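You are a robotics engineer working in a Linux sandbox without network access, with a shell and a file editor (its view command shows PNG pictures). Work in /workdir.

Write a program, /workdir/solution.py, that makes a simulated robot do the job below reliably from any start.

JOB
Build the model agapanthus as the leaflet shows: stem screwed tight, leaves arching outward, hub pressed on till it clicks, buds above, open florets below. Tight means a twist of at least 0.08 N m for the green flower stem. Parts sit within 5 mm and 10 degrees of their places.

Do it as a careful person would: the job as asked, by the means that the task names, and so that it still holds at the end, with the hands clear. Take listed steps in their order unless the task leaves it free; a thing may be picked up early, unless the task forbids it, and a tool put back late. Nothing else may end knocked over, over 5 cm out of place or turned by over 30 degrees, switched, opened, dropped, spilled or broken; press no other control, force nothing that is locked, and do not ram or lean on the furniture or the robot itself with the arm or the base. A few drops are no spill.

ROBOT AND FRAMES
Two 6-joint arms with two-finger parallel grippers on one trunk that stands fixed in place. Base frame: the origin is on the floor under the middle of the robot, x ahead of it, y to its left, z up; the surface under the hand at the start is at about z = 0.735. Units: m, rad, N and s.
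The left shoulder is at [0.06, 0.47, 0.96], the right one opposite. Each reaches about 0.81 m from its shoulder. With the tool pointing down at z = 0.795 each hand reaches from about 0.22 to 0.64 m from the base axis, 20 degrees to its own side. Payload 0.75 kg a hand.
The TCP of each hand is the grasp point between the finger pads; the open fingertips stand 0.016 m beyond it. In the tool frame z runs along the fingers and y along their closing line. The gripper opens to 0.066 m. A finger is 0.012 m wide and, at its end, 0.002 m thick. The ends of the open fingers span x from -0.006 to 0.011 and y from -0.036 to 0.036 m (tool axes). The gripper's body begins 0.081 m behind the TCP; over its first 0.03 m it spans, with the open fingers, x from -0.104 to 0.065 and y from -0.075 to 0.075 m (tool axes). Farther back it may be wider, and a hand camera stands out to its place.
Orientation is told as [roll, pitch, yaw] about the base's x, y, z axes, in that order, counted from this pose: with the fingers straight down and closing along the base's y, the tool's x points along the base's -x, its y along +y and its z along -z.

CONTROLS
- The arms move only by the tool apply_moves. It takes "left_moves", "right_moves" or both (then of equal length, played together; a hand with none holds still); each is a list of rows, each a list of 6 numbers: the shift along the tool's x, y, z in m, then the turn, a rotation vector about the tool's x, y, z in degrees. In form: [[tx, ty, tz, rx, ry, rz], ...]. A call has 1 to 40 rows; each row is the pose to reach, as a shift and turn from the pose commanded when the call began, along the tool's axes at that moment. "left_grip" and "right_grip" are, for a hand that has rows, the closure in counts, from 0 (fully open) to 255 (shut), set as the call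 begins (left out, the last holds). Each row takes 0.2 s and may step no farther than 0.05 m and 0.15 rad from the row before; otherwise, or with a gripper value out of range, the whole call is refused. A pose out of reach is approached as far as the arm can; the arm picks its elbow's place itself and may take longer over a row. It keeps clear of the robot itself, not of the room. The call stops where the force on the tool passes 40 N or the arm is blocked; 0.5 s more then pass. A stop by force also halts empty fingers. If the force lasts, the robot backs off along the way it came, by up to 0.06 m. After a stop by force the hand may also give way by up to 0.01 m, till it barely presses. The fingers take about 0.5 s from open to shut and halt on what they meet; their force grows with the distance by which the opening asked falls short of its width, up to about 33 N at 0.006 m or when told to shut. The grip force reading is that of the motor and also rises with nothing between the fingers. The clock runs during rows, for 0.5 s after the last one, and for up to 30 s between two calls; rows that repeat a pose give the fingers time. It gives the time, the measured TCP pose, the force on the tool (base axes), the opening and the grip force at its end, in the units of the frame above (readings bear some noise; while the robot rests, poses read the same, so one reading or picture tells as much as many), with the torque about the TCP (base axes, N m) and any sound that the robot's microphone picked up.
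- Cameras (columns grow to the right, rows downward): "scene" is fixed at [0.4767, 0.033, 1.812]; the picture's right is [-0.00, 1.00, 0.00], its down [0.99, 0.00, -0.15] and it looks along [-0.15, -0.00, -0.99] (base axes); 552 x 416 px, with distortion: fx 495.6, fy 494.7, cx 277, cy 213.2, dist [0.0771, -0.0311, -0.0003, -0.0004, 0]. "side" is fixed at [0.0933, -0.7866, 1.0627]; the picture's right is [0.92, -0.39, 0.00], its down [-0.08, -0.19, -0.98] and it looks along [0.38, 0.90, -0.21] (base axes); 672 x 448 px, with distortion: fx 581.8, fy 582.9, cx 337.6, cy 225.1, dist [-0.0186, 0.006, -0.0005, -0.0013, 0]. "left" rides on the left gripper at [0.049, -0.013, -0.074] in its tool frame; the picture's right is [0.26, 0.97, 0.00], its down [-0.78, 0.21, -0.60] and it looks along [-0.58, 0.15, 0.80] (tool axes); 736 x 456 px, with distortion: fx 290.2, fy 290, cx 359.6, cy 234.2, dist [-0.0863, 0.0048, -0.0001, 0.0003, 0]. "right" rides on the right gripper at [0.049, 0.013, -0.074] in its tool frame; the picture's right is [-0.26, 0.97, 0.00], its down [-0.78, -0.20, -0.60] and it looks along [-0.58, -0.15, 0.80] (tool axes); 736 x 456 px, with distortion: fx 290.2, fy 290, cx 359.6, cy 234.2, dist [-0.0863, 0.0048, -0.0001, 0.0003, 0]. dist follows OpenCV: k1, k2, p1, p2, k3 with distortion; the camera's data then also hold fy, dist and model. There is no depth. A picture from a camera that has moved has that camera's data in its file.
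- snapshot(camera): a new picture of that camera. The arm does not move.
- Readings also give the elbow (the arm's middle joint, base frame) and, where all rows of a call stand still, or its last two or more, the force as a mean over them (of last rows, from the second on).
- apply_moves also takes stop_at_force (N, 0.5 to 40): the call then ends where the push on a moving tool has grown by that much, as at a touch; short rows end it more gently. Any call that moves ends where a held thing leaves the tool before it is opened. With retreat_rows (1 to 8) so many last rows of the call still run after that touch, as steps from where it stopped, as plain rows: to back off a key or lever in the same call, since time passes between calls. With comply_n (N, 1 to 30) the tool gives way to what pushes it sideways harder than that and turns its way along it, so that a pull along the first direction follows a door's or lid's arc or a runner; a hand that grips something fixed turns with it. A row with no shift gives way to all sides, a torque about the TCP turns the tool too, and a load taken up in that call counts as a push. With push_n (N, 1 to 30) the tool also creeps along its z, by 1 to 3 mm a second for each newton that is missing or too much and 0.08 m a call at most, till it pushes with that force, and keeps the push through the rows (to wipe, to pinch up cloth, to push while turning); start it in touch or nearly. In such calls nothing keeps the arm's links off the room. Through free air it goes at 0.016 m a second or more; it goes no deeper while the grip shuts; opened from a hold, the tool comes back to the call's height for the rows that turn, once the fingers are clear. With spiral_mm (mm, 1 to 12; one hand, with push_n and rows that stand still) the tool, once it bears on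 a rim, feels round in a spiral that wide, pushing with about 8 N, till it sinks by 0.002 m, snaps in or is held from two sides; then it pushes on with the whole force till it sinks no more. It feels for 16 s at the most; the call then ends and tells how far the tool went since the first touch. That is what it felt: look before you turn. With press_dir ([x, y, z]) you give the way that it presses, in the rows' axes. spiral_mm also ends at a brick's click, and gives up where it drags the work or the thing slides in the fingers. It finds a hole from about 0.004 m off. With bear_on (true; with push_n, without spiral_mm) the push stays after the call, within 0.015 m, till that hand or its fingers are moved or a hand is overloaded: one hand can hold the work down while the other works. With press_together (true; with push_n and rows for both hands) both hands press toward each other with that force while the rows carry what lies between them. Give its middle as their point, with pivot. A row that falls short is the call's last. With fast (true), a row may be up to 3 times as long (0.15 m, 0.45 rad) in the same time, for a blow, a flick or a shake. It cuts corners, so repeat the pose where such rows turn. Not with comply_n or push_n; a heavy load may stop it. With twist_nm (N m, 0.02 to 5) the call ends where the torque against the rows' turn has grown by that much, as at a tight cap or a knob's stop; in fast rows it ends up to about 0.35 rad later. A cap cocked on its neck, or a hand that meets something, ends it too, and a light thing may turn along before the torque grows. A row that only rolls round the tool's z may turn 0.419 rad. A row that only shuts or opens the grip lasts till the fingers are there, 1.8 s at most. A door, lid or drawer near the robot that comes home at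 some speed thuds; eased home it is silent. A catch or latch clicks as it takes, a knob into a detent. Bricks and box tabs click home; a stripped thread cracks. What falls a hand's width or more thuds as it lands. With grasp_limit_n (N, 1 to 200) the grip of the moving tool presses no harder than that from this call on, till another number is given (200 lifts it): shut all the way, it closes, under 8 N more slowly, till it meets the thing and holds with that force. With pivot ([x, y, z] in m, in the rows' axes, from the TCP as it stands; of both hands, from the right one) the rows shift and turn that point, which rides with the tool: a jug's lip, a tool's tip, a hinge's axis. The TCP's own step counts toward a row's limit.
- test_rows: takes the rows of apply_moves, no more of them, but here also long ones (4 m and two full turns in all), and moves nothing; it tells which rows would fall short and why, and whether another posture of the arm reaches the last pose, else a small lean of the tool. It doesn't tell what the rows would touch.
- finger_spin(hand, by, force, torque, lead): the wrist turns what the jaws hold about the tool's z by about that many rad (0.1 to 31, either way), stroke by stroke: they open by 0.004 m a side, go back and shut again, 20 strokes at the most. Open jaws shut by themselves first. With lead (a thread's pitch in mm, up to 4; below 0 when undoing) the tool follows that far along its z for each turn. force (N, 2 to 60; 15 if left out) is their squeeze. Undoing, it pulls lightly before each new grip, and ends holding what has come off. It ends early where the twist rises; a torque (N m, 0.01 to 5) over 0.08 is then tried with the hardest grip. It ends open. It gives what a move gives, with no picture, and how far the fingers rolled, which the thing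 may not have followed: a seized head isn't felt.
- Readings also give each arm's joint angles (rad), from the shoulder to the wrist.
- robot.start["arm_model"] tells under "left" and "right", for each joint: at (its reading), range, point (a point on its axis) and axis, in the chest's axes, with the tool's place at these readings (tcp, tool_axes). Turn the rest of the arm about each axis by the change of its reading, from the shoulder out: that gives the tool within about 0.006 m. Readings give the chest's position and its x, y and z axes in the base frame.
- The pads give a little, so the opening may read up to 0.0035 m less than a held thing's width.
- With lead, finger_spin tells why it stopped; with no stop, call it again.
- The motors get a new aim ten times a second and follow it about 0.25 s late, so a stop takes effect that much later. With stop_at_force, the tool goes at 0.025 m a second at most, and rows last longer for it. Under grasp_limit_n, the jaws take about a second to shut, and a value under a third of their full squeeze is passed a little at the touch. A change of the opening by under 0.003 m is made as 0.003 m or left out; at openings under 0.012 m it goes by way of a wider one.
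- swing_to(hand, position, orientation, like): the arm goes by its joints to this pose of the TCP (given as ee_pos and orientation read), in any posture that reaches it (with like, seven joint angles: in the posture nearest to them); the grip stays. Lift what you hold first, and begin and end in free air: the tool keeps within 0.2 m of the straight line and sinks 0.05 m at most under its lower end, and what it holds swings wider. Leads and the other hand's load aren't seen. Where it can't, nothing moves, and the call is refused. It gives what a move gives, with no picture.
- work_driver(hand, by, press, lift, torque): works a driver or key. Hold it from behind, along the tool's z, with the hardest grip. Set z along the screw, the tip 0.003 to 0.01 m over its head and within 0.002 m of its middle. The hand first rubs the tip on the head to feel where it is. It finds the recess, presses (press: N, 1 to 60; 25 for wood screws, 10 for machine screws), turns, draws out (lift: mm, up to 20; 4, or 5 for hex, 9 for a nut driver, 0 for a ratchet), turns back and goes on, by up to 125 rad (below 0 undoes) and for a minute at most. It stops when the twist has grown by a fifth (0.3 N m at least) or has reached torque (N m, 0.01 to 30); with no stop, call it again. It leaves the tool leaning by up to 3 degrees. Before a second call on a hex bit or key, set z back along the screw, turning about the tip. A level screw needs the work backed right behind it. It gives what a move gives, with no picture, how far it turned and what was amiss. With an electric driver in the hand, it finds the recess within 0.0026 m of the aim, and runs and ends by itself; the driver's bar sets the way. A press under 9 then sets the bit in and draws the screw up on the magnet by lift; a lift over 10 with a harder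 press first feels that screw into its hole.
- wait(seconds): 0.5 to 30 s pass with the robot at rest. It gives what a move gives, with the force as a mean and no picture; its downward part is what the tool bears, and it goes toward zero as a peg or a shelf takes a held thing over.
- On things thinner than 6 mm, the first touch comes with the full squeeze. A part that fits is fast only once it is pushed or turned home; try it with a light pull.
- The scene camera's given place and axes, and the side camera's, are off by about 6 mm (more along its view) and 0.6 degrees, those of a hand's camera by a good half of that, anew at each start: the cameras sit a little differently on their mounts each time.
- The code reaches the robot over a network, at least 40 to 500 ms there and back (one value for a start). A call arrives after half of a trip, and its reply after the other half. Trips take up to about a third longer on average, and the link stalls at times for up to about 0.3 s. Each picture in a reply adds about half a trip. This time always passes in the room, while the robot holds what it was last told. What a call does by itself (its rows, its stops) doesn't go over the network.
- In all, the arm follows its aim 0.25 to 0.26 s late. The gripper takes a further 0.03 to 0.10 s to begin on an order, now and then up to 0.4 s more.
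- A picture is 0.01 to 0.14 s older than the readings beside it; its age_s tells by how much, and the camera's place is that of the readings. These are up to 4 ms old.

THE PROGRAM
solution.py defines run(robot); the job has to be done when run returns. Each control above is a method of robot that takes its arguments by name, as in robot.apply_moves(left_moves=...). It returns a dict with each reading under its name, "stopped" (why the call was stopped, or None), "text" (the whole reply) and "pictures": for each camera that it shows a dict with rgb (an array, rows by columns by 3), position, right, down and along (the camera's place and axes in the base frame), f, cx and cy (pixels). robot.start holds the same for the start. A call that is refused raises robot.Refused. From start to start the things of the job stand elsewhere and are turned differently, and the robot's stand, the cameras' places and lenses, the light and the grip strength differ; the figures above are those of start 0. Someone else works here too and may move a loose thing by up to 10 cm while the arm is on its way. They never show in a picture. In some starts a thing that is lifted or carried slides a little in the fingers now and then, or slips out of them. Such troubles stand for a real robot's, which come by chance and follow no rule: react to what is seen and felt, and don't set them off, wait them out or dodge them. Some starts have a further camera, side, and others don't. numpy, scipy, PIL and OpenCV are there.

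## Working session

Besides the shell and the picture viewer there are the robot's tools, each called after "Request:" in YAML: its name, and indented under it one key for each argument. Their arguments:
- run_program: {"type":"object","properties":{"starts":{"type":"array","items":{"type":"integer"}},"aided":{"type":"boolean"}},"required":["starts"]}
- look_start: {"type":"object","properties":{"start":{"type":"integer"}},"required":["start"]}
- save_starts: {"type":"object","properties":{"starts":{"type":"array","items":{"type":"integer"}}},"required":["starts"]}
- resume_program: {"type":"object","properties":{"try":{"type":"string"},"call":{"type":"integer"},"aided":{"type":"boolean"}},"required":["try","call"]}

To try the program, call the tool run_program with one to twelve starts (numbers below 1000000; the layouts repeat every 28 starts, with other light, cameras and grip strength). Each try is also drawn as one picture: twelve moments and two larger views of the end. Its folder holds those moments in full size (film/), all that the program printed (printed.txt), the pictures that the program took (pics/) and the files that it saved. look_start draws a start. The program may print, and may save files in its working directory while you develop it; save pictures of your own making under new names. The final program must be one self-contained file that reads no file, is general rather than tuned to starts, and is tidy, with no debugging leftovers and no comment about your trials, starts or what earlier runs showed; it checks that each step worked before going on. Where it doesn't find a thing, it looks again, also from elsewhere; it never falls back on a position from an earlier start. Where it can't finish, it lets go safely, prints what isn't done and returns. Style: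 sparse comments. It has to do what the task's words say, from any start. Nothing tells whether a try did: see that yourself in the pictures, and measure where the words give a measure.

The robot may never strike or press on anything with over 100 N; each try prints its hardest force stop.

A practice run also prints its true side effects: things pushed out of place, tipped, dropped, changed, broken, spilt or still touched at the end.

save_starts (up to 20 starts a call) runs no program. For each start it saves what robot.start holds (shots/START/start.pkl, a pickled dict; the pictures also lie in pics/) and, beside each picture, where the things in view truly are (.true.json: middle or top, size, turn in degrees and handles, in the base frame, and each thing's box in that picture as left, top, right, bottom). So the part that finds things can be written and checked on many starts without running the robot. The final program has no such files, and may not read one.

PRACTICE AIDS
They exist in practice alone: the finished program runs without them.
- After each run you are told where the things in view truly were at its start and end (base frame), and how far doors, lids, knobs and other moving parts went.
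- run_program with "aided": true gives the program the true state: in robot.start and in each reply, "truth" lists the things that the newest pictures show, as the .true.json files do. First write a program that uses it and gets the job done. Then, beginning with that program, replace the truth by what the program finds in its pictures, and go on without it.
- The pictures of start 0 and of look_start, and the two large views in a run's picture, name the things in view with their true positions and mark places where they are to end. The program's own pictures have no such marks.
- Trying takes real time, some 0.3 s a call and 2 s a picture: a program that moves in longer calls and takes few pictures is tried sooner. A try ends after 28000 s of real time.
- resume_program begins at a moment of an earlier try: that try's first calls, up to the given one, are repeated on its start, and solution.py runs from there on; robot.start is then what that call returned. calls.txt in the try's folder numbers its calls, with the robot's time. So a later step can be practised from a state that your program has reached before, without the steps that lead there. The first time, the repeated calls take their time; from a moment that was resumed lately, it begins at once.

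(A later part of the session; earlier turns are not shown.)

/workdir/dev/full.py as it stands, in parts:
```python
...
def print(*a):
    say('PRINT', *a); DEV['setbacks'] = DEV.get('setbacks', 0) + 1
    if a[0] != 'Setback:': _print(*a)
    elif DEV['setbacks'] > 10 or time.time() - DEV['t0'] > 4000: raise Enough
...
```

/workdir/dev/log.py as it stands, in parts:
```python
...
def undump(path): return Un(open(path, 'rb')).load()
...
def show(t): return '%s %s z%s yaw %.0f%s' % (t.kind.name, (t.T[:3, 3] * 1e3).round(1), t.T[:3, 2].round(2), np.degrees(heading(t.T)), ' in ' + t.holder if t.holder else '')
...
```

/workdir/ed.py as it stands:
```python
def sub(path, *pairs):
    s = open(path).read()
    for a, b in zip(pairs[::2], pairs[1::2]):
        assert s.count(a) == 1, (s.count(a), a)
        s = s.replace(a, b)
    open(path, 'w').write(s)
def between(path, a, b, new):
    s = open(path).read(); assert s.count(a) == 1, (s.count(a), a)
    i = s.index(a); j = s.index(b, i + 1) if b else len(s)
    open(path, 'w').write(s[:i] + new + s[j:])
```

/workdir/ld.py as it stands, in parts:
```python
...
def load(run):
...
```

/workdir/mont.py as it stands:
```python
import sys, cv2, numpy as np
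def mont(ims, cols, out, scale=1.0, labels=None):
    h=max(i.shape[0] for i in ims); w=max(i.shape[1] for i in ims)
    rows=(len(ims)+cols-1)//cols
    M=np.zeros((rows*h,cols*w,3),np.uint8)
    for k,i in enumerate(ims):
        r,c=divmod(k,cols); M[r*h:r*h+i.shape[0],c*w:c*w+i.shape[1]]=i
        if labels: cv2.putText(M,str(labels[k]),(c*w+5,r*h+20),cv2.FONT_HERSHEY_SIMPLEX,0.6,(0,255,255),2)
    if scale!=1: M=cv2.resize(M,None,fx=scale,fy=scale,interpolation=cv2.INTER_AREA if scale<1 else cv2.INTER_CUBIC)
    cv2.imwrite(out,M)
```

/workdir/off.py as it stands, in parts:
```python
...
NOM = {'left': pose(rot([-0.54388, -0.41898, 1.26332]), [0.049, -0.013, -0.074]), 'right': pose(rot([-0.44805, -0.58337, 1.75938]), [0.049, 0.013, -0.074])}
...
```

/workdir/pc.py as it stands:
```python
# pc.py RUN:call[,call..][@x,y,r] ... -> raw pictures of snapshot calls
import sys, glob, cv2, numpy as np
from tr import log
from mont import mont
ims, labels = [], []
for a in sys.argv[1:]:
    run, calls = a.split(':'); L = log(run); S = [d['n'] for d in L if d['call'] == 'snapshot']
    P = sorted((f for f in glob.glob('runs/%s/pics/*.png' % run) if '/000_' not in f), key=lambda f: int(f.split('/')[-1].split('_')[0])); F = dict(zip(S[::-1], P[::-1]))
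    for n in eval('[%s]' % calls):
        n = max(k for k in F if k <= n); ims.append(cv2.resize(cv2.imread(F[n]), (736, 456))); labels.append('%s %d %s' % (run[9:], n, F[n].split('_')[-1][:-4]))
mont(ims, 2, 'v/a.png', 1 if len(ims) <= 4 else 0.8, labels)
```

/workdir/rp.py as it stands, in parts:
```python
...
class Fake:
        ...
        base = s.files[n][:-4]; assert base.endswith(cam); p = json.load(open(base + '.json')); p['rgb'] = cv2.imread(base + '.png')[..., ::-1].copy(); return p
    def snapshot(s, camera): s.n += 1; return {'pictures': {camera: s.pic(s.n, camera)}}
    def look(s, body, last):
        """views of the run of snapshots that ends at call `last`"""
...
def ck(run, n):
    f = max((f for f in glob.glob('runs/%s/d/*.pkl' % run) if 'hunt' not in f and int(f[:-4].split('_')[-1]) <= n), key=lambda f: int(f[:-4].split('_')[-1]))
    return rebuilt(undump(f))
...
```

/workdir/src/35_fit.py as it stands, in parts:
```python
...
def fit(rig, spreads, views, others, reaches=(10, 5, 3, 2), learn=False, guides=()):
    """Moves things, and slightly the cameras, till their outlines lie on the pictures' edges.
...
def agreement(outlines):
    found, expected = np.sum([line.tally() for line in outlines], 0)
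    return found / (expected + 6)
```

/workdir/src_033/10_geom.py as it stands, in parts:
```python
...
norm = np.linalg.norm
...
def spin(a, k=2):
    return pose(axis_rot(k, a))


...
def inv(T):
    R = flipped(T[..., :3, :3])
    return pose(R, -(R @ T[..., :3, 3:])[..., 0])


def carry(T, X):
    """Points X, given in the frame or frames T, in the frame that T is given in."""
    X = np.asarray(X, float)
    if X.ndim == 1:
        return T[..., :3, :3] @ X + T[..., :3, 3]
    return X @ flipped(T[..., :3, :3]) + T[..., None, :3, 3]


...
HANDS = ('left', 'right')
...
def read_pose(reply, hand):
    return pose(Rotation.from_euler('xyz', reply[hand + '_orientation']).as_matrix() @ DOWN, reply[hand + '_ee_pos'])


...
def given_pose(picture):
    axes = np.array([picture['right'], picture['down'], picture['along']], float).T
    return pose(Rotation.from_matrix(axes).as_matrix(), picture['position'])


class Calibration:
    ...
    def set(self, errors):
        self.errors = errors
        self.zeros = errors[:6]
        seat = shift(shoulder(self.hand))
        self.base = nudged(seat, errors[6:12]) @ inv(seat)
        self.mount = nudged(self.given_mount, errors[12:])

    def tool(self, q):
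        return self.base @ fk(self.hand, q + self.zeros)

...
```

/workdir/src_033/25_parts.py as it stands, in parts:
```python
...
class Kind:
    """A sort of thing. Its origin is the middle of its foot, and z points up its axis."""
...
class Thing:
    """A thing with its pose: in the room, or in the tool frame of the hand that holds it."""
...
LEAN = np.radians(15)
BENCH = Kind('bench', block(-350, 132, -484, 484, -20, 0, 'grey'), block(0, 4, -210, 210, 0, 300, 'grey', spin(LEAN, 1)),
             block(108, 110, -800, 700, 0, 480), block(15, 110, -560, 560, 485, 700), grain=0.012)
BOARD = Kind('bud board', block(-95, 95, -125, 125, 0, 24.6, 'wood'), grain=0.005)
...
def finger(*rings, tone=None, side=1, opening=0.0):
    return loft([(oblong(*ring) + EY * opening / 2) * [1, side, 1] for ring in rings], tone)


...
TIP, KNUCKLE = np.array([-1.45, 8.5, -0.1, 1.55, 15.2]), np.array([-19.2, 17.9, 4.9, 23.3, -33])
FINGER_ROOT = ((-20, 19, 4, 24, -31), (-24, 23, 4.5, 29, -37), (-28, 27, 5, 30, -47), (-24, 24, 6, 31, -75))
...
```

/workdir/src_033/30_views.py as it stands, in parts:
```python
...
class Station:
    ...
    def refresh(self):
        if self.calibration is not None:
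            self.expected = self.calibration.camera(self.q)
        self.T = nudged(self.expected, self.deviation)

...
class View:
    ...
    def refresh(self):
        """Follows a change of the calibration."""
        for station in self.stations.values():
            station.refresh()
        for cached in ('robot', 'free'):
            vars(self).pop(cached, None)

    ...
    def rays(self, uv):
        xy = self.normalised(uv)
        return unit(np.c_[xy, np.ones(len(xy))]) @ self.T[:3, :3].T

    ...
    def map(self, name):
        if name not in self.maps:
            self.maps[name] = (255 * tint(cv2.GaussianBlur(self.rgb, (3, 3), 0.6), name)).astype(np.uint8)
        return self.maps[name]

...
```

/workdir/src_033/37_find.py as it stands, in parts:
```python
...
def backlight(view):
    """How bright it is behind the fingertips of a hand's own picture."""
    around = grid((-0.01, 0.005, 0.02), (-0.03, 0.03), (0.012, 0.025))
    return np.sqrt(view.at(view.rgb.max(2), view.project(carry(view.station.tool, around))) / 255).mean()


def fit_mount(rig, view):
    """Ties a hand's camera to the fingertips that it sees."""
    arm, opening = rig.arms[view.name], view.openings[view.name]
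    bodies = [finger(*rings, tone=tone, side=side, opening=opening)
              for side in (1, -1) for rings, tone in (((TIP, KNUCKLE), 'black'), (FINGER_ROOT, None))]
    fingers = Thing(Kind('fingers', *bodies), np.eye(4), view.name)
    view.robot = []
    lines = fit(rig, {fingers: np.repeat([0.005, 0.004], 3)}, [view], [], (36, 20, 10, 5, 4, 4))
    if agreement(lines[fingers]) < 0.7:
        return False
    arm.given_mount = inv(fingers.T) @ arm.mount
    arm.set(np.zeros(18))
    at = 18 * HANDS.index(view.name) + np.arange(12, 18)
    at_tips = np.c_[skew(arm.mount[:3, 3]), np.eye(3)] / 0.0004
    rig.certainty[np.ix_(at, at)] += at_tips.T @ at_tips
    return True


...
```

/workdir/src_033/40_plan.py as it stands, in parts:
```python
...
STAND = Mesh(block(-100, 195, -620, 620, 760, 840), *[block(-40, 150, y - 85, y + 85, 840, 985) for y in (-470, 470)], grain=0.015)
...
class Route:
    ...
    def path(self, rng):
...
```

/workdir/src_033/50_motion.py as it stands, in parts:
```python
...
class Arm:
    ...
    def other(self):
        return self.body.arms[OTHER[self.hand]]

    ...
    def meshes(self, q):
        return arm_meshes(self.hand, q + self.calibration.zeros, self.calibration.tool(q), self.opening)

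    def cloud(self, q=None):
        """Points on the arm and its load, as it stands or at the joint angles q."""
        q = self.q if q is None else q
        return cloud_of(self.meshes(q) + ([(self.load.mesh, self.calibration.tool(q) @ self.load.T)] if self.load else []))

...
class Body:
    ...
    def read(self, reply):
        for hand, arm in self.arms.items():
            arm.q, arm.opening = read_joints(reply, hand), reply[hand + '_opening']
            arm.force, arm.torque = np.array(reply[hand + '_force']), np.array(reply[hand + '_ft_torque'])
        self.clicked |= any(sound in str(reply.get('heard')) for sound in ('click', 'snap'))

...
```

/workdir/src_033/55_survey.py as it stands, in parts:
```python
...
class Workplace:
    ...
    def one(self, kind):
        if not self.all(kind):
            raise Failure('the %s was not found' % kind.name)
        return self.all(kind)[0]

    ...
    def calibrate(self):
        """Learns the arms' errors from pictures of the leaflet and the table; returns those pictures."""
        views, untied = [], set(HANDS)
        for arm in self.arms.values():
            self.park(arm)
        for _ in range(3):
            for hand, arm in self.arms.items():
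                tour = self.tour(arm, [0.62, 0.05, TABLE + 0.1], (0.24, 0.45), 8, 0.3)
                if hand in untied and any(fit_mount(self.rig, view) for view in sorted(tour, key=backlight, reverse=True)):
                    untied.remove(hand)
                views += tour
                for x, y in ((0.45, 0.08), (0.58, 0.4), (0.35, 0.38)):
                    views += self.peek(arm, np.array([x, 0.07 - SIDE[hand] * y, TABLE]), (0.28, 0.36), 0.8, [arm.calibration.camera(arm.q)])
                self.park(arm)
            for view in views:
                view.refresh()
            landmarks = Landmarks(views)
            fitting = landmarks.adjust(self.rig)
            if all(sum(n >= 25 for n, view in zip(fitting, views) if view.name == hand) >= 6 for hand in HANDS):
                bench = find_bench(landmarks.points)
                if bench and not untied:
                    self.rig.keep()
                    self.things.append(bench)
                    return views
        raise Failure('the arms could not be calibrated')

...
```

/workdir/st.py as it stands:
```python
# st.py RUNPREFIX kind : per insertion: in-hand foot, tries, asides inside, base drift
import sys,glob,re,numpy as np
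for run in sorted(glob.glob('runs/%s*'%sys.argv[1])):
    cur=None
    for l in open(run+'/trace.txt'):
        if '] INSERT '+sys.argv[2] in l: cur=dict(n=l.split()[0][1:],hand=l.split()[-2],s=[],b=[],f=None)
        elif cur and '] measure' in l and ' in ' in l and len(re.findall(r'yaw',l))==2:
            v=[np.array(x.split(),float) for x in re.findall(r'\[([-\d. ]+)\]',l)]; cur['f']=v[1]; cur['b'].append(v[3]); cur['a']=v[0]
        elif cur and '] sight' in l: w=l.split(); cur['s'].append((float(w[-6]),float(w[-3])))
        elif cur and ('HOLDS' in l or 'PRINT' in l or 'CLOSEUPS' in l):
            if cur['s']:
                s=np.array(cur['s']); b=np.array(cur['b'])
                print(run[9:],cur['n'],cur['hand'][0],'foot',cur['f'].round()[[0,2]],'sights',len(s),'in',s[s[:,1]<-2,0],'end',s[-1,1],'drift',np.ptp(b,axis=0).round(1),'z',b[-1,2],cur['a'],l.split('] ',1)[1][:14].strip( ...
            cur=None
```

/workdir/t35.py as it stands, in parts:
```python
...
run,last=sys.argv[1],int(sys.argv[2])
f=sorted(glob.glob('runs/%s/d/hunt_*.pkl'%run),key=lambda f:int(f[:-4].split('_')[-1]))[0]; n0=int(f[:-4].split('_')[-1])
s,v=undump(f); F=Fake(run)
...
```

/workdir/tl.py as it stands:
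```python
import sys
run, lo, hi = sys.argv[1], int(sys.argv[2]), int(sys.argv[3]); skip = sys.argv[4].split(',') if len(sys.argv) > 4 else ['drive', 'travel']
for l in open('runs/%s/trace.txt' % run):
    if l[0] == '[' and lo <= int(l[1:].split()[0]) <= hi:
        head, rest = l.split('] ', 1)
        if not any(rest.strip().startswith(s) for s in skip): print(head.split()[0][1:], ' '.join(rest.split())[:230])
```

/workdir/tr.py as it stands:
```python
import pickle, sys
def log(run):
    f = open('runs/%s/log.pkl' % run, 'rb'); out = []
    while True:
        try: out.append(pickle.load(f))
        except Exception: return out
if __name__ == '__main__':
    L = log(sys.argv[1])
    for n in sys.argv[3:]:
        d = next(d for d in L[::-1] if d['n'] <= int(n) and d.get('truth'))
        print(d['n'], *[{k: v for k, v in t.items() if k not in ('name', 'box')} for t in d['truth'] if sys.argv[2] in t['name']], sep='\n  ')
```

```bash
cd /workdir; cat > t40.py <<'E'
from rp import *
IMS=[];LB=[]
for run in sorted(glob.glob('runs/03[13]_*')):
    f=sorted(glob.glob(run+'/d/hunt_*.pkl'),key=lambda f:int(f[:-4].split('_')[-1]))
    if not f or run[7]=='1' and os.path.exists(run.replace('031','033')): continue
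    s,V=undump(f[0]); out=[]
    for h in HANDS:
        c=s.rig.arms[h]; out+=[h[0],'finger-vs-nom',((c.given_mount@inv(NOM[h]))[:3,3]*1e3).round(1),'final-vs-finger',((c.mount@inv(c.given_mount))[:3,3]*1e3).round(1)]
    print(run[5:],*out)
E
python t40.py
```

```text
031_start10 l finger-vs-nom [-4.5  1.3 -0. ] final-vs-finger [0.2 0.2 0.2] r finger-vs-nom [0.7 2.1 0.7] final-vs-finger [0.1 0.2 0.1]
031_start13 l finger-vs-nom [-4.3  1.4 -0.9] final-vs-finger [0.3 0.3 0.1] r finger-vs-nom [-3.6 -1.1  0.5] final-vs-finger [0.2 0.1 0.3]
031_start3 l finger-vs-nom [-7.2  1.7  6. ] final-vs-finger [ 0.3  0.1 -0.1] r finger-vs-nom [-3.3  0.9  3.8] final-vs-finger [0.4 0.3 0.1]
031_start6 l finger-vs-nom [-2.  -1.4  0.2] final-vs-finger [0.3 0.5 0.1] r finger-vs-nom [-4.9  0.9  1.1] final-vs-finger [ 0.2  0.3 -0.1]
033_start0 l finger-vs-nom [-6.6  1.6  7. ] final-vs-finger [0.2 0.4 0.1] r finger-vs-nom [-1.4  2.5 -4.8] final-vs-finger [ 0.2  0.4 -0.1]
033_start12 l finger-vs-nom [ 5.4 -0.1 -6. ] final-vs-finger [0.1 0.  0.2] r finger-vs-nom [-1.8 -0.5  2.1] final-vs-finger [-0.   0.1  0. ]
033_start14 l finger-vs-nom [-3.   0.3  3.7] final-vs-finger [0.1 0.2 0.1] r finger-vs-nom [ 0.2  1.3 -0.4] final-vs-finger [0.  0.5 0.4]
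033_start2 l finger-vs-nom [-4.5 -1.2 -0.1] final-vs-finger [-0.1  0.   0.3] r finger-vs-nom [-3.6 -4.1  8.6] final-vs-finger [ 1.6  3.8 -3.1]
033_start5 l finger-vs-nom [-4.   1.7  0.6] final-vs-finger [ 0.1  0.4 -0.1] r finger-vs-nom [-0.5  0.2  4.4] final-vs-finger [0.1 0.2 0.1]
033_start7 l finger-vs-nom [-5.1  1.  -1.7] final-vs-finger [ 0.1  0.2 -0. ] r finger-vs-nom [-3.6 -0.2 -3. ] final-vs-finger [ 0.1 -0.1  0.1]
033_start8 l finger-vs-nom [-0.  -1.1  1.6] final-vs-finger [0.2 0.3 0.4] r finger-vs-nom [ 3.   4.7 -1.1] final-vs-finger [-0.1  0.  -0. ]
033_start9 l finger-vs-nom [2.4 0.3 0.6] final-vs-finger [0.7 0.1 0.4] r finger-vs-nom [ 1.3 -2.  -5.2] final-vs-finger [ 0.2 -0.  -0.4]
```

```bash
cd /workdir; cat > t41.py <<'E'
from rp import *
for run in sys.argv[1:]:
    f=sorted(glob.glob('runs/'+run+'/d/hunt_*.pkl'),key=lambda f:int(f[:-4].split('_')[-1])); s,V=undump(f[0]); rig=s.rig
    F=Fake(run); st=pickle.load(open('shots/%s/start.pkl'%run[9:],'rb'))
    for h in HANDS:
        c=rig.arms[h]; final=c.mount; c.given_mount=inv(read_pose(st,h))@given_pose(st['pictures'][h]); c.set(np.zeros(18))
        tour=sorted([v for v in V if v.name==h][:8],key=lambda v:(v.station.refresh(),backlight(v))[1],reverse=True)
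        def go(views):
            bodies=[finger(*rings,tone=tone,side=side,opening=views[0].openings[h]) for side in (1,-1) for rings,tone in (((TIP,KNUCKLE),'black'),(FINGER_ROOT,None))]
            t=Thing(Kind('f',*bodies),np.eye(4),h)
            for v in views: v.robot=[]
            o=fit(rig,{t:np.repeat([0.005,0.004],3)},views,[],(36,20,10,5,4,4))[t]; D=final@inv(inv(t.T)@c.mount)
            return agreement(o),D[:3,3]*1e3
        R=[go([v]) for v in tour[:5]]; J=go(tour[:5])
        print(run[9:],h[0],' '.join('%.2f:%.1f'%(a,norm(d-J[1])) for a,d in R),'joint %.2f'%J[0],J[1].round(1))
E
python t41.py 033_start2 033_start0 033_start5 033_start7 031_start3 031_start6 > o1.txt & python t41.py 033_start8 033_start9 033_start12 033_start14 031_start10 031_start13 > o2.txt; wait; cat o1.txt o2.txt
```

```text
2 l 0.95:0.1 0.70:1.5 0.92:0.1 0.97:0.1 0.89:0.0 joint 0.92 [-0.   0.1  0.2]
2 r 0.88:8.9 0.96:0.1 0.92:0.1 0.88:0.1 0.96:0.1 joint 0.94 [-0.8  0.3  4.7]
0 l 0.84:0.1 0.91:0.1 0.74:0.1 0.96:0.1 0.97:0.1 joint 0.92 [0.2 0.3 0.1]
0 r 0.96:0.1 0.74:0.1 0.93:0.1 0.95:0.1 0.92:0.1 joint 0.93 [ 0.2  0.4 -0.1]
5 l 0.97:0.0 0.96:0.1 0.96:0.0 0.92:0.0 0.94:0.1 joint 0.97 [ 0.1  0.4 -0. ]
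5 r 0.98:0.0 0.95:0.0 0.76:0.0 0.96:0.1 0.94:0.1 joint 0.94 [0.1 0.2 0.1]
7 l 0.97:0.1 0.97:0.1 0.96:0.1 0.96:0.1 0.97:0.1 joint 0.98 [0.1 0.2 0. ]
7 r 0.95:0.1 0.96:0.1 0.97:0.1 0.96:0.1 0.91:0.1 joint 0.96 [ 0.1 -0.1  0.2]
3 l 0.97:0.0 0.66:16.7 0.93:0.0 0.97:0.0 0.97:0.1 joint 0.97 [ 0.3  0.1 -0.1]
3 r 0.96:0.0 0.97:0.0 0.95:0.0 0.93:0.0 0.97:0.0 joint 0.97 [0.3 0.3 0.2]
6 l 0.94:0.0 0.98:0.1 0.91:0.1 0.96:0.0 0.96:0.1 joint 0.97 [0.3 0.4 0.2]
6 r 0.96:0.0 0.98:0.0 0.97:0.1 0.70:1.0 0.97:0.0 joint 0.95 [ 0.2  0.3 -0.1]
8 l 0.97:0.1 0.91:0.0 0.96:0.0 0.90:0.0 0.95:0.0 joint 0.95 [0.2 0.3 0.3]
8 r 0.96:0.0 0.95:0.1 0.95:0.1 0.97:0.0 0.90:0.0 joint 0.97 [-0.1  0.   0. ]
9 l 0.93:0.1 0.97:0.1 0.97:0.1 0.90:0.0 0.96:0.1 joint 0.96 [0.7 0.1 0.3]
9 r 0.90:0.1 0.94:0.1 0.93:0.1 0.96:0.1 0.92:0.1 joint 0.95 [ 0.2  0.  -0.3]
12 l 0.94:0.1 0.96:0.0 0.95:0.0 0.96:0.1 0.94:0.0 joint 0.97 [0.2 0.1 0.1]
12 r 0.89:0.1 0.96:0.0 0.96:0.1 0.84:0.1 0.93:0.0 joint 0.94 [ 0.   0.1 -0. ]
14 l 0.91:0.0 0.92:0.1 0.97:0.0 0.95:0.1 0.97:0.1 joint 0.96 [0.1 0.2 0.1]
14 r 0.91:0.0 0.85:0.0 0.97:0.0 0.97:0.0 0.95:0.2 joint 0.95 [0.  0.5 0.4]
10 l 0.96:0.0 0.93:0.0 0.96:0.0 0.95:0.0 0.97:0.0 joint 0.97 [0.2 0.2 0.2]
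10 r 0.93:0.0 0.96:0.1 0.96:0.1 0.95:0.1 0.90:0.1 joint 0.96 [0.1 0.2 0.1]
13 l 0.93:0.0 0.95:0.1 0.94:0.1 0.98:0.0 0.96:0.1 joint 0.97 [0.3 0.3 0.1]
13 r 0.97:0.0 0.92:0.0 0.94:0.0 0.95:0.0 0.96:0.0 joint 0.97 [0.2 0.1 0.3]
```

```bash
cd /workdir; cat > e_.py <<'E'
from ed import *
between('src/37_find.py','def fit_mount(rig, view):','    arm.given_mount =','''def fit_mount(rig, hand, views):
    """Ties a hand's camera to the fingertips that it sees."""
    arm, views = rig.arms[hand], sorted(views, key=backlight)[-5:]
    bodies = [finger(*rings, tone=tone, side=side, opening=views[0].openings[hand])
              for side in (1, -1) for rings, tone in (((TIP, KNUCKLE), 'black'), (FINGER_ROOT, None))]
    fingers = Thing(Kind('fingers', *bodies), np.eye(4), hand)
    for view in views:
        view.robot = []
    if agreement(fit(rig, {fingers: np.repeat([0.005, 0.004], 3)}, views, [], (36, 20, 10, 5, 4, 4))[fingers]) < 0.75:
        return False
''')
sub('src/37_find.py','18 * HANDS.index(view.name)','18 * HANDS.index(hand)')
sub('src/55_survey.py','any(fit_mount(self.rig, view) for view in sorted(tour, key=backlight, reverse=True))','len(tour) > 4 and fit_mount(self.rig, hand, tour)')
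E
cat ed.py; python e_.py; sed -n 14,32p src/37_find.py; for k in stem leaf hub bud; do python st.py 033 $k | python -c "
import sys,re,numpy as np
S=[];A=[];E=[]
for l in sys.stdin:
    n=int(l.split('sights')[1].split()[0]); a=np.array(l.split(' in [')[1].split(']')[0].split(),float); e=float(l.split('end')[1].split()[0]); S.append(n); E.append(e); A.append(a.max(initial=0))
    if n>10 or a.max(initial=0)>1.6: print(l[:150].rstrip())
print('$k',len(S),'sights',np.bincount(S),'aside',np.percentile(A,[50,90,100]),'end',np.percentile(E,[0,50,90,100]))"; done
```

```text
def sub(path, *pairs):
    s = open(path).read()
    for a, b in zip(pairs[::2], pairs[1::2]):
        assert s.count(a) == 1, (s.count(a), a)
        s = s.replace(a, b)
    open(path, 'w').write(s)
def between(path, a, b, new):
    s = open(path).read(); assert s.count(a) == 1, (s.count(a), a)
    i = s.index(a); j = s.index(b, i + 1) if b else len(s)
    open(path, 'w').write(s[:i] + new + s[j:])
    return np.sqrt(view.at(view.rgb.max(2), view.project(carry(view.station.tool, around))) / 255).mean()


def fit_mount(rig, hand, views):
    """Ties a hand's camera to the fingertips that it sees."""
    arm, views = rig.arms[hand], sorted(views, key=backlight)[-5:]
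    bodies = [finger(*rings, tone=tone, side=side, opening=views[0].openings[hand])
              for side in (1, -1) for rings, tone in (((TIP, KNUCKLE), 'black'), (FINGER_ROOT, None))]
    fingers = Thing(Kind('fingers', *bodies), np.eye(4), hand)
    for view in views:
        view.robot = []
    if agreement(fit(rig, {fingers: np.repeat([0.005, 0.004], 3)}, views, [], (36, 20, 10, 5, 4, 4))[fingers]) < 0.75:
        return False
    arm.given_mount = inv(fingers.T) @ arm.mount
    arm.set(np.zeros(18))
    at = 18 * HANDS.index(hand) + np.arange(12, 18)
    at_tips = np.c_[skew(arm.mount[:3, 3]), np.eye(3)] / 0.0004
    rig.certainty[np.ix_(at, at)] += at_tips.T @ at_tips
    return True
start12 87 r foot [ 58. 106.] sights 12 in [0.3 0.1] end -7.6 drift [0.2 0.3 0.2] z 735.5 [0.86 0.91] CLOSEUPS [0.35
stem 8 sights [0 0 0 0 0 4 3 0 0 0 0 0 1] aside [0.55 0.76 0.9 ] end [-7.6  -7.5  -7.24 -7.1 ]
start0 409 r foot [18. 53.] sights 8 in [1.8 0.7 0.2 0.4] end -15.7 drift [0.3 0.4 0.2] z 734.8 [0.78 0.97] CLOSEUPS [ 0.3
start14 303 l foot [31. 24.] sights 9 in [0.3 1.4 0.1 2.8 3.3] end -13.4 drift [0.3 0.1 0.3] z 735.1 [0.75 0.93] CLOSEUPS [0.42
start14 422 l foot [35. 22.] sights 14 in [1.3 1.7 1.6 1.  1.7] end -16.8 drift [0.4 0.3 0.2] z 735.1 [0.83 0.94] CLOSEUPS [0.37
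start5 358 r foot [19. 52.] sights 13 in [0.6 1.  1.4 1.5] end -15.5 drift [0.3 1.1 0.3] z 734.8 [0.6  0.95] CLOSEUPS [ 0.3
start7 309 r foot [-10.  88.] sights 6 in [1.2 2.2 2. ] end -16.7 drift [0.1 0.3 0.1] z 735.0 [0.92 0.95] CLOSEUPS [ 0.3
start8 359 r foot [19. 49.] sights 13 in [0.7 1.  1.1 1.2] end -16.0 drift [0.7 1.1 0.4] z 735.0 [0.87 0.98] CLOSEUPS [ 0.3
start9 236 r foot [-19.  94.] sights 25 in [1.2 0.6 1.7 0.9] end -17.1 drift [0.6 0.5 0.4] z 734.5 [0.78 0.92] CLOSEUPS [ 0.4
start9 399 r foot [-14.  87.] sights 12 in [1.6 0.8 0.9 0.8] end -16.1 drift [0.2 0.7 0.3] z 733.9 [0.93 0.93] CLOSEUPS [ 0.3
leaf 33 sights [0 1 0 0 0 0 6 8 8 3 2 0 1 2 1 0 0 0 0 0 0 0 0 0 0 1] aside [1.2 1.7 3.3] end [-17.3 -15.8 -15.2  18.3]
hub 8 sights [0 0 0 0 0 0 6 0 1 1] aside [0.6  0.69 0.9 ] end [-9.7  -9.35 -9.2  -9.2 ]
start12 673 l foot [51. 49.] sights 7 in [1.4 0.6 2.4 1.1] end -14.1 drift [0.3 0.6 0.3] z 909.8 [0.83 0.91] CLOSEUPS [0.35
start2 848 l foot [53. 50.] sights 13 in [1.1 1.4 1.2 0.6 0.5 0.5] end -13.2 drift [0.4 0.5 0.5] z 909.8 [0.9  0.82] CLOSEUPS [0.32
bud 49 sights [ 0  0  0  0  0  3 17 20  6  2  0  0  0  1] aside [0.8  1.12 2.4 ] end [-14.1 -13.5 -12.9  -9.1]
```

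```bash
cd /workdir; python tl.py 033_start14 1138 1175 zz | grep -v "stops so far': '1, the hardest at 50 N'}$" | cut -c1-170; python tl.py 033_start14 1003 1028 drive| cut -c1-150;  python tl.py 033_start7 860 884 drive| cut -c1-150; python tl.py 033_start9 1055 1080 drive| cut -c1-150; python tl.py 033_start0 680 700 drive| cut -c1-150
```

```text
1138 measure [0.82 0.84] floret [46.4 0.2 33.8] z[-0.89 0. -0.45] yaw 85 in left hub [382.4 136.5 909.8] z[ 0. -0. 1.] yaw -50
1138 sight aside 0.7 over mouth -3.6 turn 0.8
1139 drive 3 [ 0.5 1. -1.1] [ 0.5 -2.9 -1.5] 0.0112
1141 measure [0.78 0.87] floret [46.4 0.3 33.8] z[-0.89 -0. -0.45] yaw 86 in left hub [382.3 136.4 909.8] z[ 0. -0. 1.] yaw -51
1141 sight aside 0.6 over mouth -10.2 turn 0.9
1142 drive 3 [-0.5 -0.5 -0.3] [ 0. -4.5 -1.3] 0.0112
1144 measure [0.77 0.85] floret [46.3 0.3 33.7] z[-0.89 -0. -0.45] yaw 86 in left hub [382.2 136.5 909.8] z[ 0. -0. 1.] yaw -51
1144 sight aside 0.5 over mouth -13.8 turn 0.5
1146 drive 10 [-0.1 0.2 -0.4] [0. 0.3 1.3] 0.0352
1148 CLOSEUPS [0.353 0.09 0.965] []
1148 confirm True 0.85 floret [376.1 126.4 944.4] z[-0.49 -0.79 0.37] yaw -123
1148 HOLDS True floret [0.8 0.1 6.4]
1148 POINT floret15_1148
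1148 TAKE floret [744.7 435.5 737.7] z[-0.98 -0.08 0.2 ] yaw 60 left 18 0.6
1150 travel left [ 0.39 0.7 1.61 -1.51 0.8 -2.69]
1152 measure [0.75] floret [744.8 434.5 737.7] z[-0.98 -0.08 0.2 ] yaw 61
1154 travel left [ 0.12 0.79 1.4 -0.4 0.4 -2.69]
1155 measure [0.89] floret [745.8 434.2 735.7] z[-0.97 -0.06 0.22] yaw 57
1156 apply_moves {'stopped': 'stopped in row 5 (left hand): the force on the tool passed its limit at 50 N (the readings are from after the stop); the commanded pose is n
1157 drive 4 [ 2.4 -1.1 12.7] [ 5.7 -1.2 -1.4] 0.0172
1157 PRINT Setback: the left arm stopped: stopped in row 5 (left hand): the force on the tool passed its limit at 50 N (the readings are from after the stop); the command
1157 POINT recover_1157
1158 POINT floret15_1158
1158 TAKE floret [745.8 434.2 735.7] z[-0.97 -0.06 0.22] yaw 57 left 18 0.9
1162 travel left [-0.03 0.65 1.85 2.75 0.43 -1.66]
1164 measure [0.54] floret [745.6 436. 735.7] z[-0.98 -0.04 0.21] yaw 57
1164 measure [0.54] floret [745.6 436. 735.7] z[-0.98 -0.04 0.21] yaw 57
1167 travel left [ 0.09 0.79 1.39 -0.28 0.4 -2.85]
1169 measure [0.86] floret [746.5 434.4 735.6] z[-0.98 0. 0.21] yaw 56
1170 drive 6 [ 0.3 -0.1 4.4] [-10. -0.7 6.4] 0.0187
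1171 drive 2 [0.4 0.7 0.2] [ 4.6 -0.3 1.8] 0.0187
1172 drive 1 [ 1. -0.4 0.7] [6.3 0. 3.4] 0.0189
1173 drive 1 [ 0. -0.1 1.9] [-5.7 1. 1.5] 0.0187
1174 measure [0.85] floret [743.1 434.4 737.4] z[-0.97 0. 0.23] yaw 53
1175 drive 7 [ 2. -0.4 5.8] [-4.3 0.7 4. ] 0.0189
1004 CLOSEUPS [0.418 0.094 0.965] []
1004 confirm False 0.2 floret [390.4 126.8 943.7] z[ 0.61 -0.7 0.37] yaw -51
1004 CLOSEUPS [0.42 0.093 0.961] []
1005 travel left [ 0.97 0.59 0.64 -0.26 1.76 2.64]
1008 travel left [ 0.99 -0.16 1.88 -0.42 0.62 1.51]
1010 travel left [0.15 0.87 0.85 1.12 1.77 2.42]
1011 confirm True 0.79 floret [390.4 127. 943.6] z[ 0.59 -0.71 0.38] yaw -51
1011 HOLDS True floret [ 0.7 -0.2 5.6]
1011 POINT floret14_1011
1011 TAKE floret [521.4 321.8 760.9] z[-0.87 0.44 0.21] yaw -120 left 21 0.6
1012 travel left [ 0.5 0.96 0.86 -0.33 1.79 1.55]
1013 measure [0.] floret [521.4 321.8 760.9] z[-0.87 0.44 0.21] yaw -120
1013 measure [0.] floret [521.4 321.8 760.9] z[-0.87 0.44 0.21] yaw -120
1013 PRINT Setback: the floret is not where it should be
1013 POINT recover_1013
1015 travel left [-0.15 -0.35 1.75 0. 1.35 0. ]
1017 travel right [-0.15 -0.35 1.75 0. 1.35 0. ]
1019 CLOSEUPS [0.479 0.343 0.765] []
1020 travel left [-0.02 -0.05 1.95 0.17 1.03 -0.69]
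1022 travel left [0.39 0.36 1.29 0.06 1.61 1.85]
1024 travel left [-0.3 0.62 1.23 0.56 1.51 2.44]
1025 confirm True 0.95 bud board [445.6 398.9 735.1] z[ 0. -0. 1.] yaw 0
1025 confirm True 0.68 floret [544. 323.6 736.9] z[0.24 0.95 0.21] yaw 171
1025 confirm False 0.0 floret [521.4 321.8 760.9] z[-0.87 0.44 0.21] yaw -120
1025 FORGET floret [521.4 321.8 760.9] z[-0.87 0.44 0.21] yaw -120
1025 confirm False 0.0 floret [521.4 321.8 760.9] z[-0.87 0.44 0.21] yaw -120
1025 ADD floret [451.1 346.9 760.8] z[-0.89 0.4 0.22] yaw -66
1026 travel left [-0.11 0.59 1.86 1.22 1.79 0.61]
860 measure [0.88 0.86] floret [51.7 0.5 7.6] z[-1. -0. 0.08] yaw 92 in left hub [363.5 -73.9 909.4] z[ 0.01 -0. 1. ] yaw 153
860 sight aside 0.5 over mouth -11.6 turn 0.0
863 measure [0.88 0.72] floret [51.7 0.5 7.5] z[-1. -0. 0.08] yaw 92 in left hub [363.5 -74.1 909.6] z[ 0.01 -0. 1. ] yaw 153
863 sight aside 0.4 over mouth -12.7 turn 0.3
867 CLOSEUPS [ 0.418 -0.065 0.966] []
867 confirm True 0.91 floret [375.5 -72.3 944.2] z[0.92 0.15 0.37] yaw 10
867 HOLDS True floret [0.9 0.1 5.7]
867 POINT floret14_867
867 TAKE floret [500. 187.5 760.1] z[-0.86 0.45 0.23] yaw -105 left 28 0.0
868 travel left [ 0.09 0.85 1.41 1.03 1.53 -0.53]
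870 measure [0.] floret [500. 187.5 760.1] z[-0.86 0.45 0.23] yaw -105
870 measure [0.] floret [500. 187.5 760.1] z[-0.86 0.45 0.23] yaw -105
870 PRINT Setback: the floret is not where it should be
870 POINT recover_870
872 travel left [-0.15 -0.35 1.75 0. 1.35 0. ]
873 travel right [-0.15 -0.35 1.75 0. 1.35 0. ]
875 CLOSEUPS [0.459 0.209 0.765] []
876 travel left [ 0.01 -0.06 2.27 0.9 0.96 -0.12]
878 travel left [-0.06 0.45 1.6 0.98 1.29 2.76]
880 travel left [0.43 0.57 1. 0.32 1.75 2.02]
881 confirm True 0.94 bud board [454.7 244.7 735. ] z[ 0. -0. 1.] yaw -0
881 confirm True 0.71 floret [359. 338.8 735. ] z[-0.44 -0.86 0.25] yaw 160
881 confirm False 0.01 floret [500. 187.5 760.1] z[-0.86 0.45 0.23] yaw -105
881 FORGET floret [500. 187.5 760.1] z[-0.86 0.45 0.23] yaw -105
881 confirm False 0.02 floret [500. 187.5 760.1] z[-0.86 0.45 0.23] yaw -105
881 ADD floret [517.3 241.7 760. ] z[-0.93 0.29 0.23] yaw 160
882 travel left [ 0.48 0.6 1.36 0.99 1.54 -0.14]
884 travel left [ 1.34 0.36 1.25 -0.49 1.14 1.49]
1056 measure [0.81 0.88] floret [46.5 1. 36.2] z[-0.88 -0.02 -0.47] yaw 21 in left hub [367.1 -74.9 909. ] z[-0.01 -0. 1. ] yaw -99
1056 sight aside 0.4 over mouth -13.8 turn 0.1
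1060 CLOSEUPS [ 0.342 -0.027 0.966] []
1060 confirm True 0.9 floret [361.7 -64.3 943.4] z[-0.46 0.79 0.4 ] yaw 116
1060 HOLDS True floret [0.6 0. 5.2]
1060 POINT floret16_1060
1060 TAKE floret [718.8 361.7 737. ] z[-0.55 -0.82 0.18] yaw 159 left 19 1.8
1063 travel left [ 0.53 0.74 1.64 -1.61 0.63 -2.91]
1065 measure [0.11] floret [718.1 362.3 737. ] z[-0.55 -0.81 0.18] yaw 158
1065 measure [0.] floret [718.5 361.8 737. ] z[-0.55 -0.81 0.18] yaw 158
1065 PRINT Setback: the floret is not where it should be
1065 POINT recover_1065
1068 travel left [-0.15 -0.35 1.75 0. 1.35 0. ]
1069 travel right [-0.15 -0.35 1.75 0. 1.35 0. ]
1071 CLOSEUPS [0.692 0.323 0.765] []
1072 travel left [ 0.21 0.26 1.71 -0.04 0.59 -0.85]
1074 travel left [ 0.62 0.77 0.9 -0.43 1.28 2.58]
1076 travel left [-0.23 0.68 1.13 0.69 1.18 2.59]
1077 confirm True 0.83 floret [718.8 361.7 736.5] z[-0.56 -0.81 0.2 ] yaw 159
1078 travel left [0.42 0.68 1.57 1.57 1.44 0.63]
1080 travel left [ 1.41 0.27 1.63 -0.78 0.75 2.08]
680 measure [0.81 0.9 ] bud [64.5 0.3 23.3] z[-0.97 -0. -0.25] yaw 85 in left hub [357. -29.4 909.9] z[ 0. -0. 1.] yaw -40
680 sight aside 0.4 over mouth 1.5 turn 0.3
683 measure [0.85 0.92] bud [64.5 0.3 23. ] z[-0.97 -0. -0.26] yaw 85 in left hub [356.5 -29.9 909.7] z[ 0. -0. 1.] yaw -40
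683 sight aside 1.3 over mouth -3.0 turn 0.4
686 measure [0.87 0.92] bud [64.5 0.5 22.3] z[-0.97 -0. -0.24] yaw 85 in left hub [356.6 -29.7 909.6] z[ 0. -0. 1.] yaw -40
686 sight aside 0.2 over mouth -9.1 turn 0.9
689 measure [0.39 0.91] bud [64.3 0.7 22. ] z[-0.97 -0.01 -0.24] yaw 85 in left hub [356.9 -29.3 909.6] z[ 0. -0. 1.] yaw -40
689 measure [0.54] bud [64.1 1.9 18.6] z[-0.99 -0.12 -0.09] yaw 95 in left
689 measure [0.51] bud [64.7 1.3 19.8] z[-0.99 -0.1 -0.12] yaw 93 in left
689 measure [0.44] bud [63.6 2. 18.3] z[-0.99 -0.12 -0.08] yaw 95 in left
689 measure [0.46] bud [63.8 1.9 18.8] z[-0.99 -0.12 -0.09] yaw 95 in left
689 measure [0.54] bud [64.4 1.9 18.7] z[-0.99 -0.12 -0.09] yaw 95 in left
689 measure [0.45] bud [63.8 1.9 18.6] z[-0.99 -0.12 -0.09] yaw 95 in left
689 measure [0.49] bud [67.2 2.1 18.5] z[-0.99 -0.1 -0.11] yaw 93 in left
689 measure [0.36 0.9 ] bud [61.9 2.7 18.9] z[-0.99 -0.13 -0.08] yaw 96 in left hub [356.8 -29.4 909.6] z[ 0. -0. 1.] yaw -40
690 PRINT Setback: the bud is not where it should be
690 POINT recover_690
691 POINT bud11_691
691 INSERT bud left 1.0
692 measure [0.91] hub [357. -29.4 909.5] z[ 0. -0. 1.] yaw -40
693 travel left [ 0.99 0.52 1.08 0.33 0.84 -0.44]
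695 measure [0.84] bud [64.2 1. 23.2] z[-0.97 -0.01 -0.25] yaw 85 in left
695 measure [0.84 0.88] bud [64.2 1. 23.2] z[-0.97 -0.01 -0.25] yaw 85 in left hub [356.7 -29.7 909.6] z[0. 0. 1.] yaw -40
695 sight aside 2.0 over mouth 16.7 turn 1.1
698 measure [0.84 0.88] bud [64.3 0.9 23.2] z[-0.97 -0.01 -0.25] yaw 85 in left hub [356.7 -30. 909.7] z[0. 0. 1.] yaw -40
698 sight aside 1.3 over mouth 7.1 turn 0.2
```

```bash
cd /workdir; cat > hit.py <<'E'
# hit.py RUN hand calls : nearest things per arm part
from rp import *
run,hand=sys.argv[1:3]; F=Fake(run)
for n in map(int,sys.argv[3:]):
    b=ck(run,n); b.body.read(F.L[n]); a=b.arms[hand]; print(n,'q',a.q,'f',a.force,a.torque,'\n',a.tool[:3].round(3))
    C={t.kind.name+str(i):cKDTree(carry(t.T,t.mesh.skin)) for i,t in enumerate(b.place.things) if not t.holder}; C['stand']=cKDTree(STAND.skin); C['other']=cKDTree(a.other.cloud())
    for name,(m,T) in zip('f+ f- palm upper fore wrist'.split(),a.meshes(a.q)):
        X=carry(T,m.skin); D={k:c.query(X)[0] for k,c in C.items()}; print(' ',name,[(k,round(D[k].min()*1e3),(carry(inv(a.tool),X[D[k].argmin()])*1e3).round().tolist()) for k in sorted(D,key=lambda k:D[k].min())[:2]])
E
python hit.py 033_start14 left 1156 1170 1175; python pc.py 033_start14:1155,1174,1152,1164; ls runs/033_start14/film
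```

```text
1156 q [ 0.1099  0.8256  1.347  -0.3423  0.4362 -2.759 ] f [-0.8 -0.1  6. ] [0.04 0.15 0.15] 
 [[ 0.848  0.066  0.526  0.67 ]
 [ 0.023 -0.996  0.088  0.429]
 [ 0.53  -0.063 -0.846  0.78 ]]
  f+ [('floret17', 0, [-3.0, 12.0, 16.0]), ('bench0', 24, [9.0, 12.0, 16.0])]
  f- [('floret17', 1, [-3.0, -9.0, 16.0]), ('bench0', 26, [9.0, -11.0, 16.0])]
  palm [('bench0', 14, [22.0, 78.0, -100.0]), ('bud board1', 39, [-114.0, 25.0, -96.0])]
  upper [('stand', 3, [-433.0, -74.0, -509.0]), ('floret20', 219, [-141.0, -17.0, -441.0])]
  fore [('bench0', 87, [32.0, 30.0, -198.0]), ('bud board1', 158, [-14.0, -26.0, -167.0])]
  wrist [('bench0', 71, [31.0, 22.0, -131.0]), ('bud board1', 121, [-30.0, -24.0, -131.0])]
1170 q [ 0.0784  0.851   1.3301 -0.2035  0.3821 -2.9664] f [-10.   -0.7   6.4] [0.11 0.15 0.  ] 
 [[ 0.838 -0.009  0.546  0.677]
 [-0.033 -0.999  0.034  0.433]
 [ 0.545 -0.047 -0.837  0.773]]
  f+ [('floret17', 1, [-6.0, 16.0, 6.0]), ('bench0', 18, [10.0, 12.0, 16.0])]
  f- [('floret17', 1, [-6.0, -10.0, 5.0]), ('bench0', 18, [11.0, -15.0, 9.0])]
  palm [('bench0', 21, [63.0, -27.0, -76.0]), ('bud board1', 30, [-114.0, 25.0, -96.0])]
  upper [('stand', 2, [-425.0, -17.0, -532.0]), ('floret20', 222, [-133.0, 11.0, -446.0])]
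  fore [('bench0', 92, [35.0, 27.0, -195.0]), ('bud board1', 150, [-16.0, -28.0, -169.0])]
  wrist [('bench0', 78, [31.0, 23.0, -131.0]), ('bud board1', 116, [-29.0, -25.0, -131.0])]
1175 q [ 0.0736  0.8896  1.2762 -0.1639  0.4124 -3.0119] f [-4.3  0.7  4. ] [-0.05 -0.11  0.01] 
 [[ 0.847 -0.016  0.531  0.683]
 [-0.037 -0.999  0.028  0.434]
 [ 0.53  -0.043 -0.847  0.764]]
  f+ [('floret17', 1, [-8.0, 20.0, -1.0]), ('bench0', 11, [10.0, 12.0, 16.0])]
  f- [('floret17', 1, [-9.0, -11.0, -2.0]), ('bench0', 10, [10.0, -12.0, 16.0])]
  palm [('bench0', 14, [63.0, -27.0, -76.0]), ('bud board1', 24, [-114.0, 25.0, -96.0])]
  upper [('stand', 2, [-424.0, -1.0, -526.0]), ('floret20', 218, [-133.0, 15.0, -442.0])]
  fore [('bench0', 87, [35.0, 27.0, -196.0]), ('bud board1', 146, [-16.0, -28.0, -169.0])]
  wrist [('bench0', 71, [31.0, 23.0, -131.0]), ('bud board1', 112, [-28.0, -25.0, -131.0])]
00_0s.png
01_67s.png
02_116s.png
03_195s.png
04_302s.png
05_437s.png
06_669s.png
07_880s.png
08_1102s.png
09_1360s.png
10_1571s.png
11_1871s.png
```

View /workdir/v/a.png

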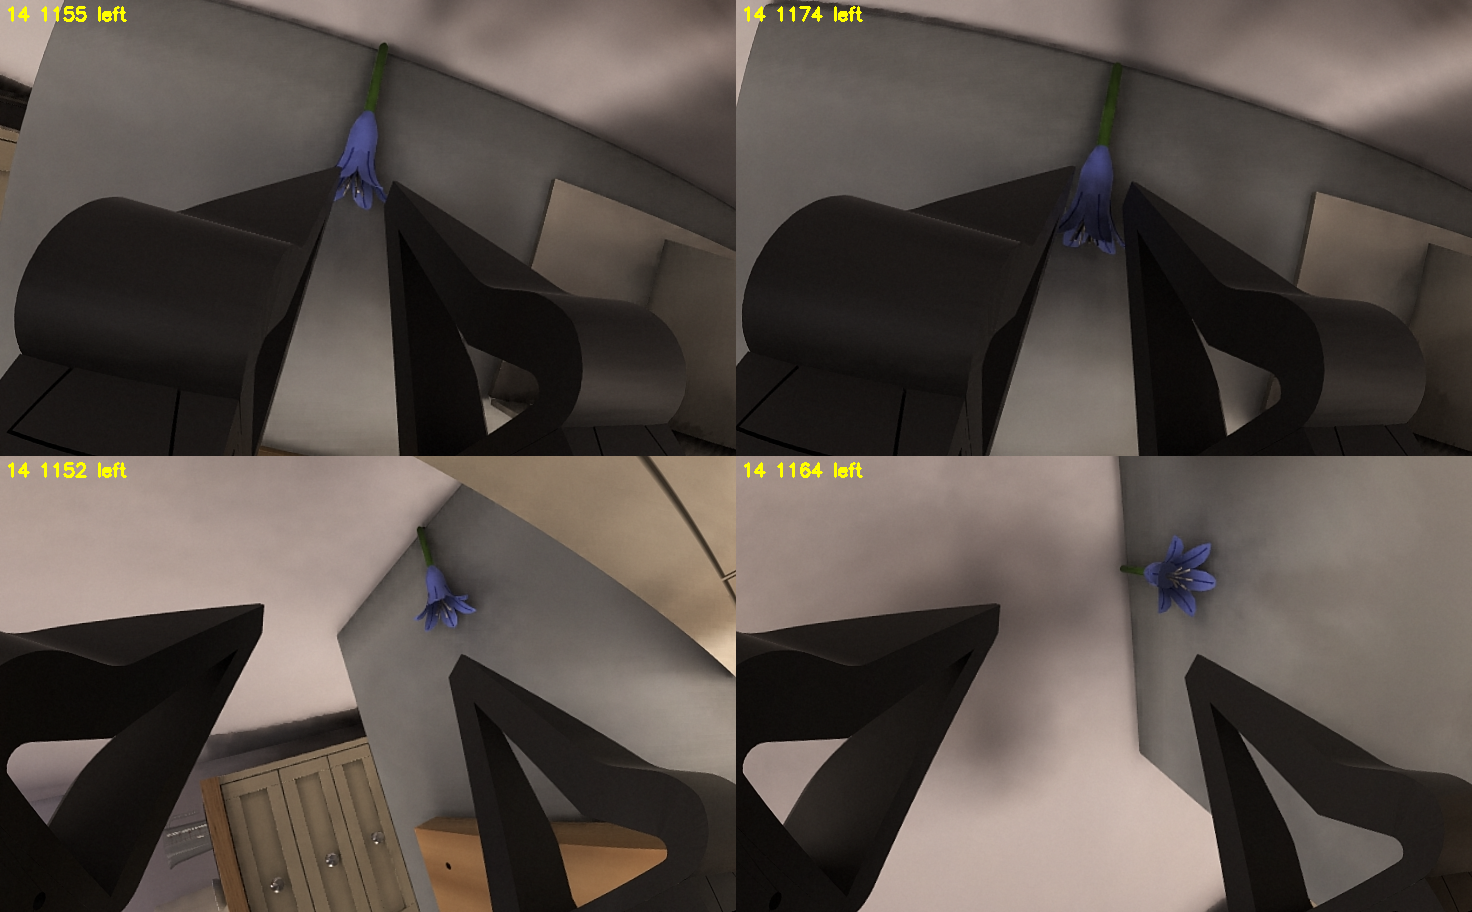

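```bash
cd /workdir; python - <<'E'
from rp import *
run='033_start14'; F=Fake(run); b=ck(run,1152); B=b.place.one(BENCH); print(show(B))
v=F.look(b.body,1152)[0]; L=B.T@spin(LEAN,1); T=inv(L)@v.T; r=v.rays(np.array([[417.,2],[600,120],[733,220]]))@L[:3,:3]
print(T[:3,3]+r*(-T[0,3]/r[:,0])[:,None])
for n in (1154,1156,1157): b.body.read(F.L[n]); a=b.arms['left']; print(n,carry(inv(L)@a.tool,np.array([[22,78,-100],[22,78,-76],[-30,78,-100],[0,30,-140]])/1e3).round(3).tolist(), a.force)
print(F.L[1156]['stopped']); print(np.round(F.L[1156]['args']['left_moves'],4))
for run in sorted(glob.glob('runs/033*')):
    b=ck(run[5:],100); print(run[-7:],show(b.place.one(BENCH)),(b.place.one(BOARD).T[:2,3]*1e3).round())
E
```

```text
bench [601.8 118.1 735. ] z[-0.  0.  1.] yaw 0
[[ 0.      0.2167  0.1376]
 [ 0.      0.2176  0.0962]
 [ 0.      0.2169 -0.0536]]
1154 [[-0.007, 0.221, 0.145], [0.011, 0.223, 0.129], [-0.041, 0.221, 0.106], [-0.055, 0.265, 0.157]] [-1.6 -0.1 -0.6]
1156 [[0.004, 0.224, 0.142], [0.021, 0.226, 0.126], [-0.032, 0.223, 0.104], [-0.044, 0.268, 0.155]] [-0.8 -0.1  6. ]
1157 [[-0.01, 0.221, 0.157], [0.008, 0.223, 0.141], [-0.044, 0.22, 0.117], [-0.058, 0.265, 0.168]] [ 5.7 -1.2 -1.4]
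stopped in row 5 (left hand): the force on the tool passed its limit at 50 N (the readings are from after the stop); the commanded pose is now the measured one
[[-0.0085 -0.0014  0.0121 -0.0583 -1.3764  0.3749]
 [-0.008  -0.0018  0.0166 -0.2403 -1.5064  0.5454]
 [-0.0074 -0.0022  0.021  -0.4224 -1.6366  0.7159]
 [-0.0069 -0.0026  0.0255 -0.6045 -1.7671  0.8866]
 [-0.0064 -0.003   0.03   -0.7867 -1.8979  1.0573]]
_start0 bench [612.5   9.  735. ] z[-0. -0.  1.] yaw -0 [463. 304.]
start12 bench [613.4 119.8 735.3] z[-0.  0.  1.] yaw -0 [455. 394.]
start14 bench [601.8 118.1 735. ] z[-0.  0.  1.] yaw 0 [447. 398.]
_start2 bench [556.6 172.3 734.8] z[-0.  0.  1.] yaw 0 [401. 454.]
_start5 bench [591.5 -42.2 735.5] z[ 0. -0.  1.] yaw -3 [444. 249.]
_start7 bench [608.  -50.  734.9] z[-0. -0.  1.] yaw -1 [456. 244.]
_start8 bench [597.  -35.4 735.3] z[-0.  0.  1.] yaw 1 [444. 249.]
_start9 bench [600.   16.2 735. ] z[-0.  0.  1.] yaw 1 [450. 301.]
```

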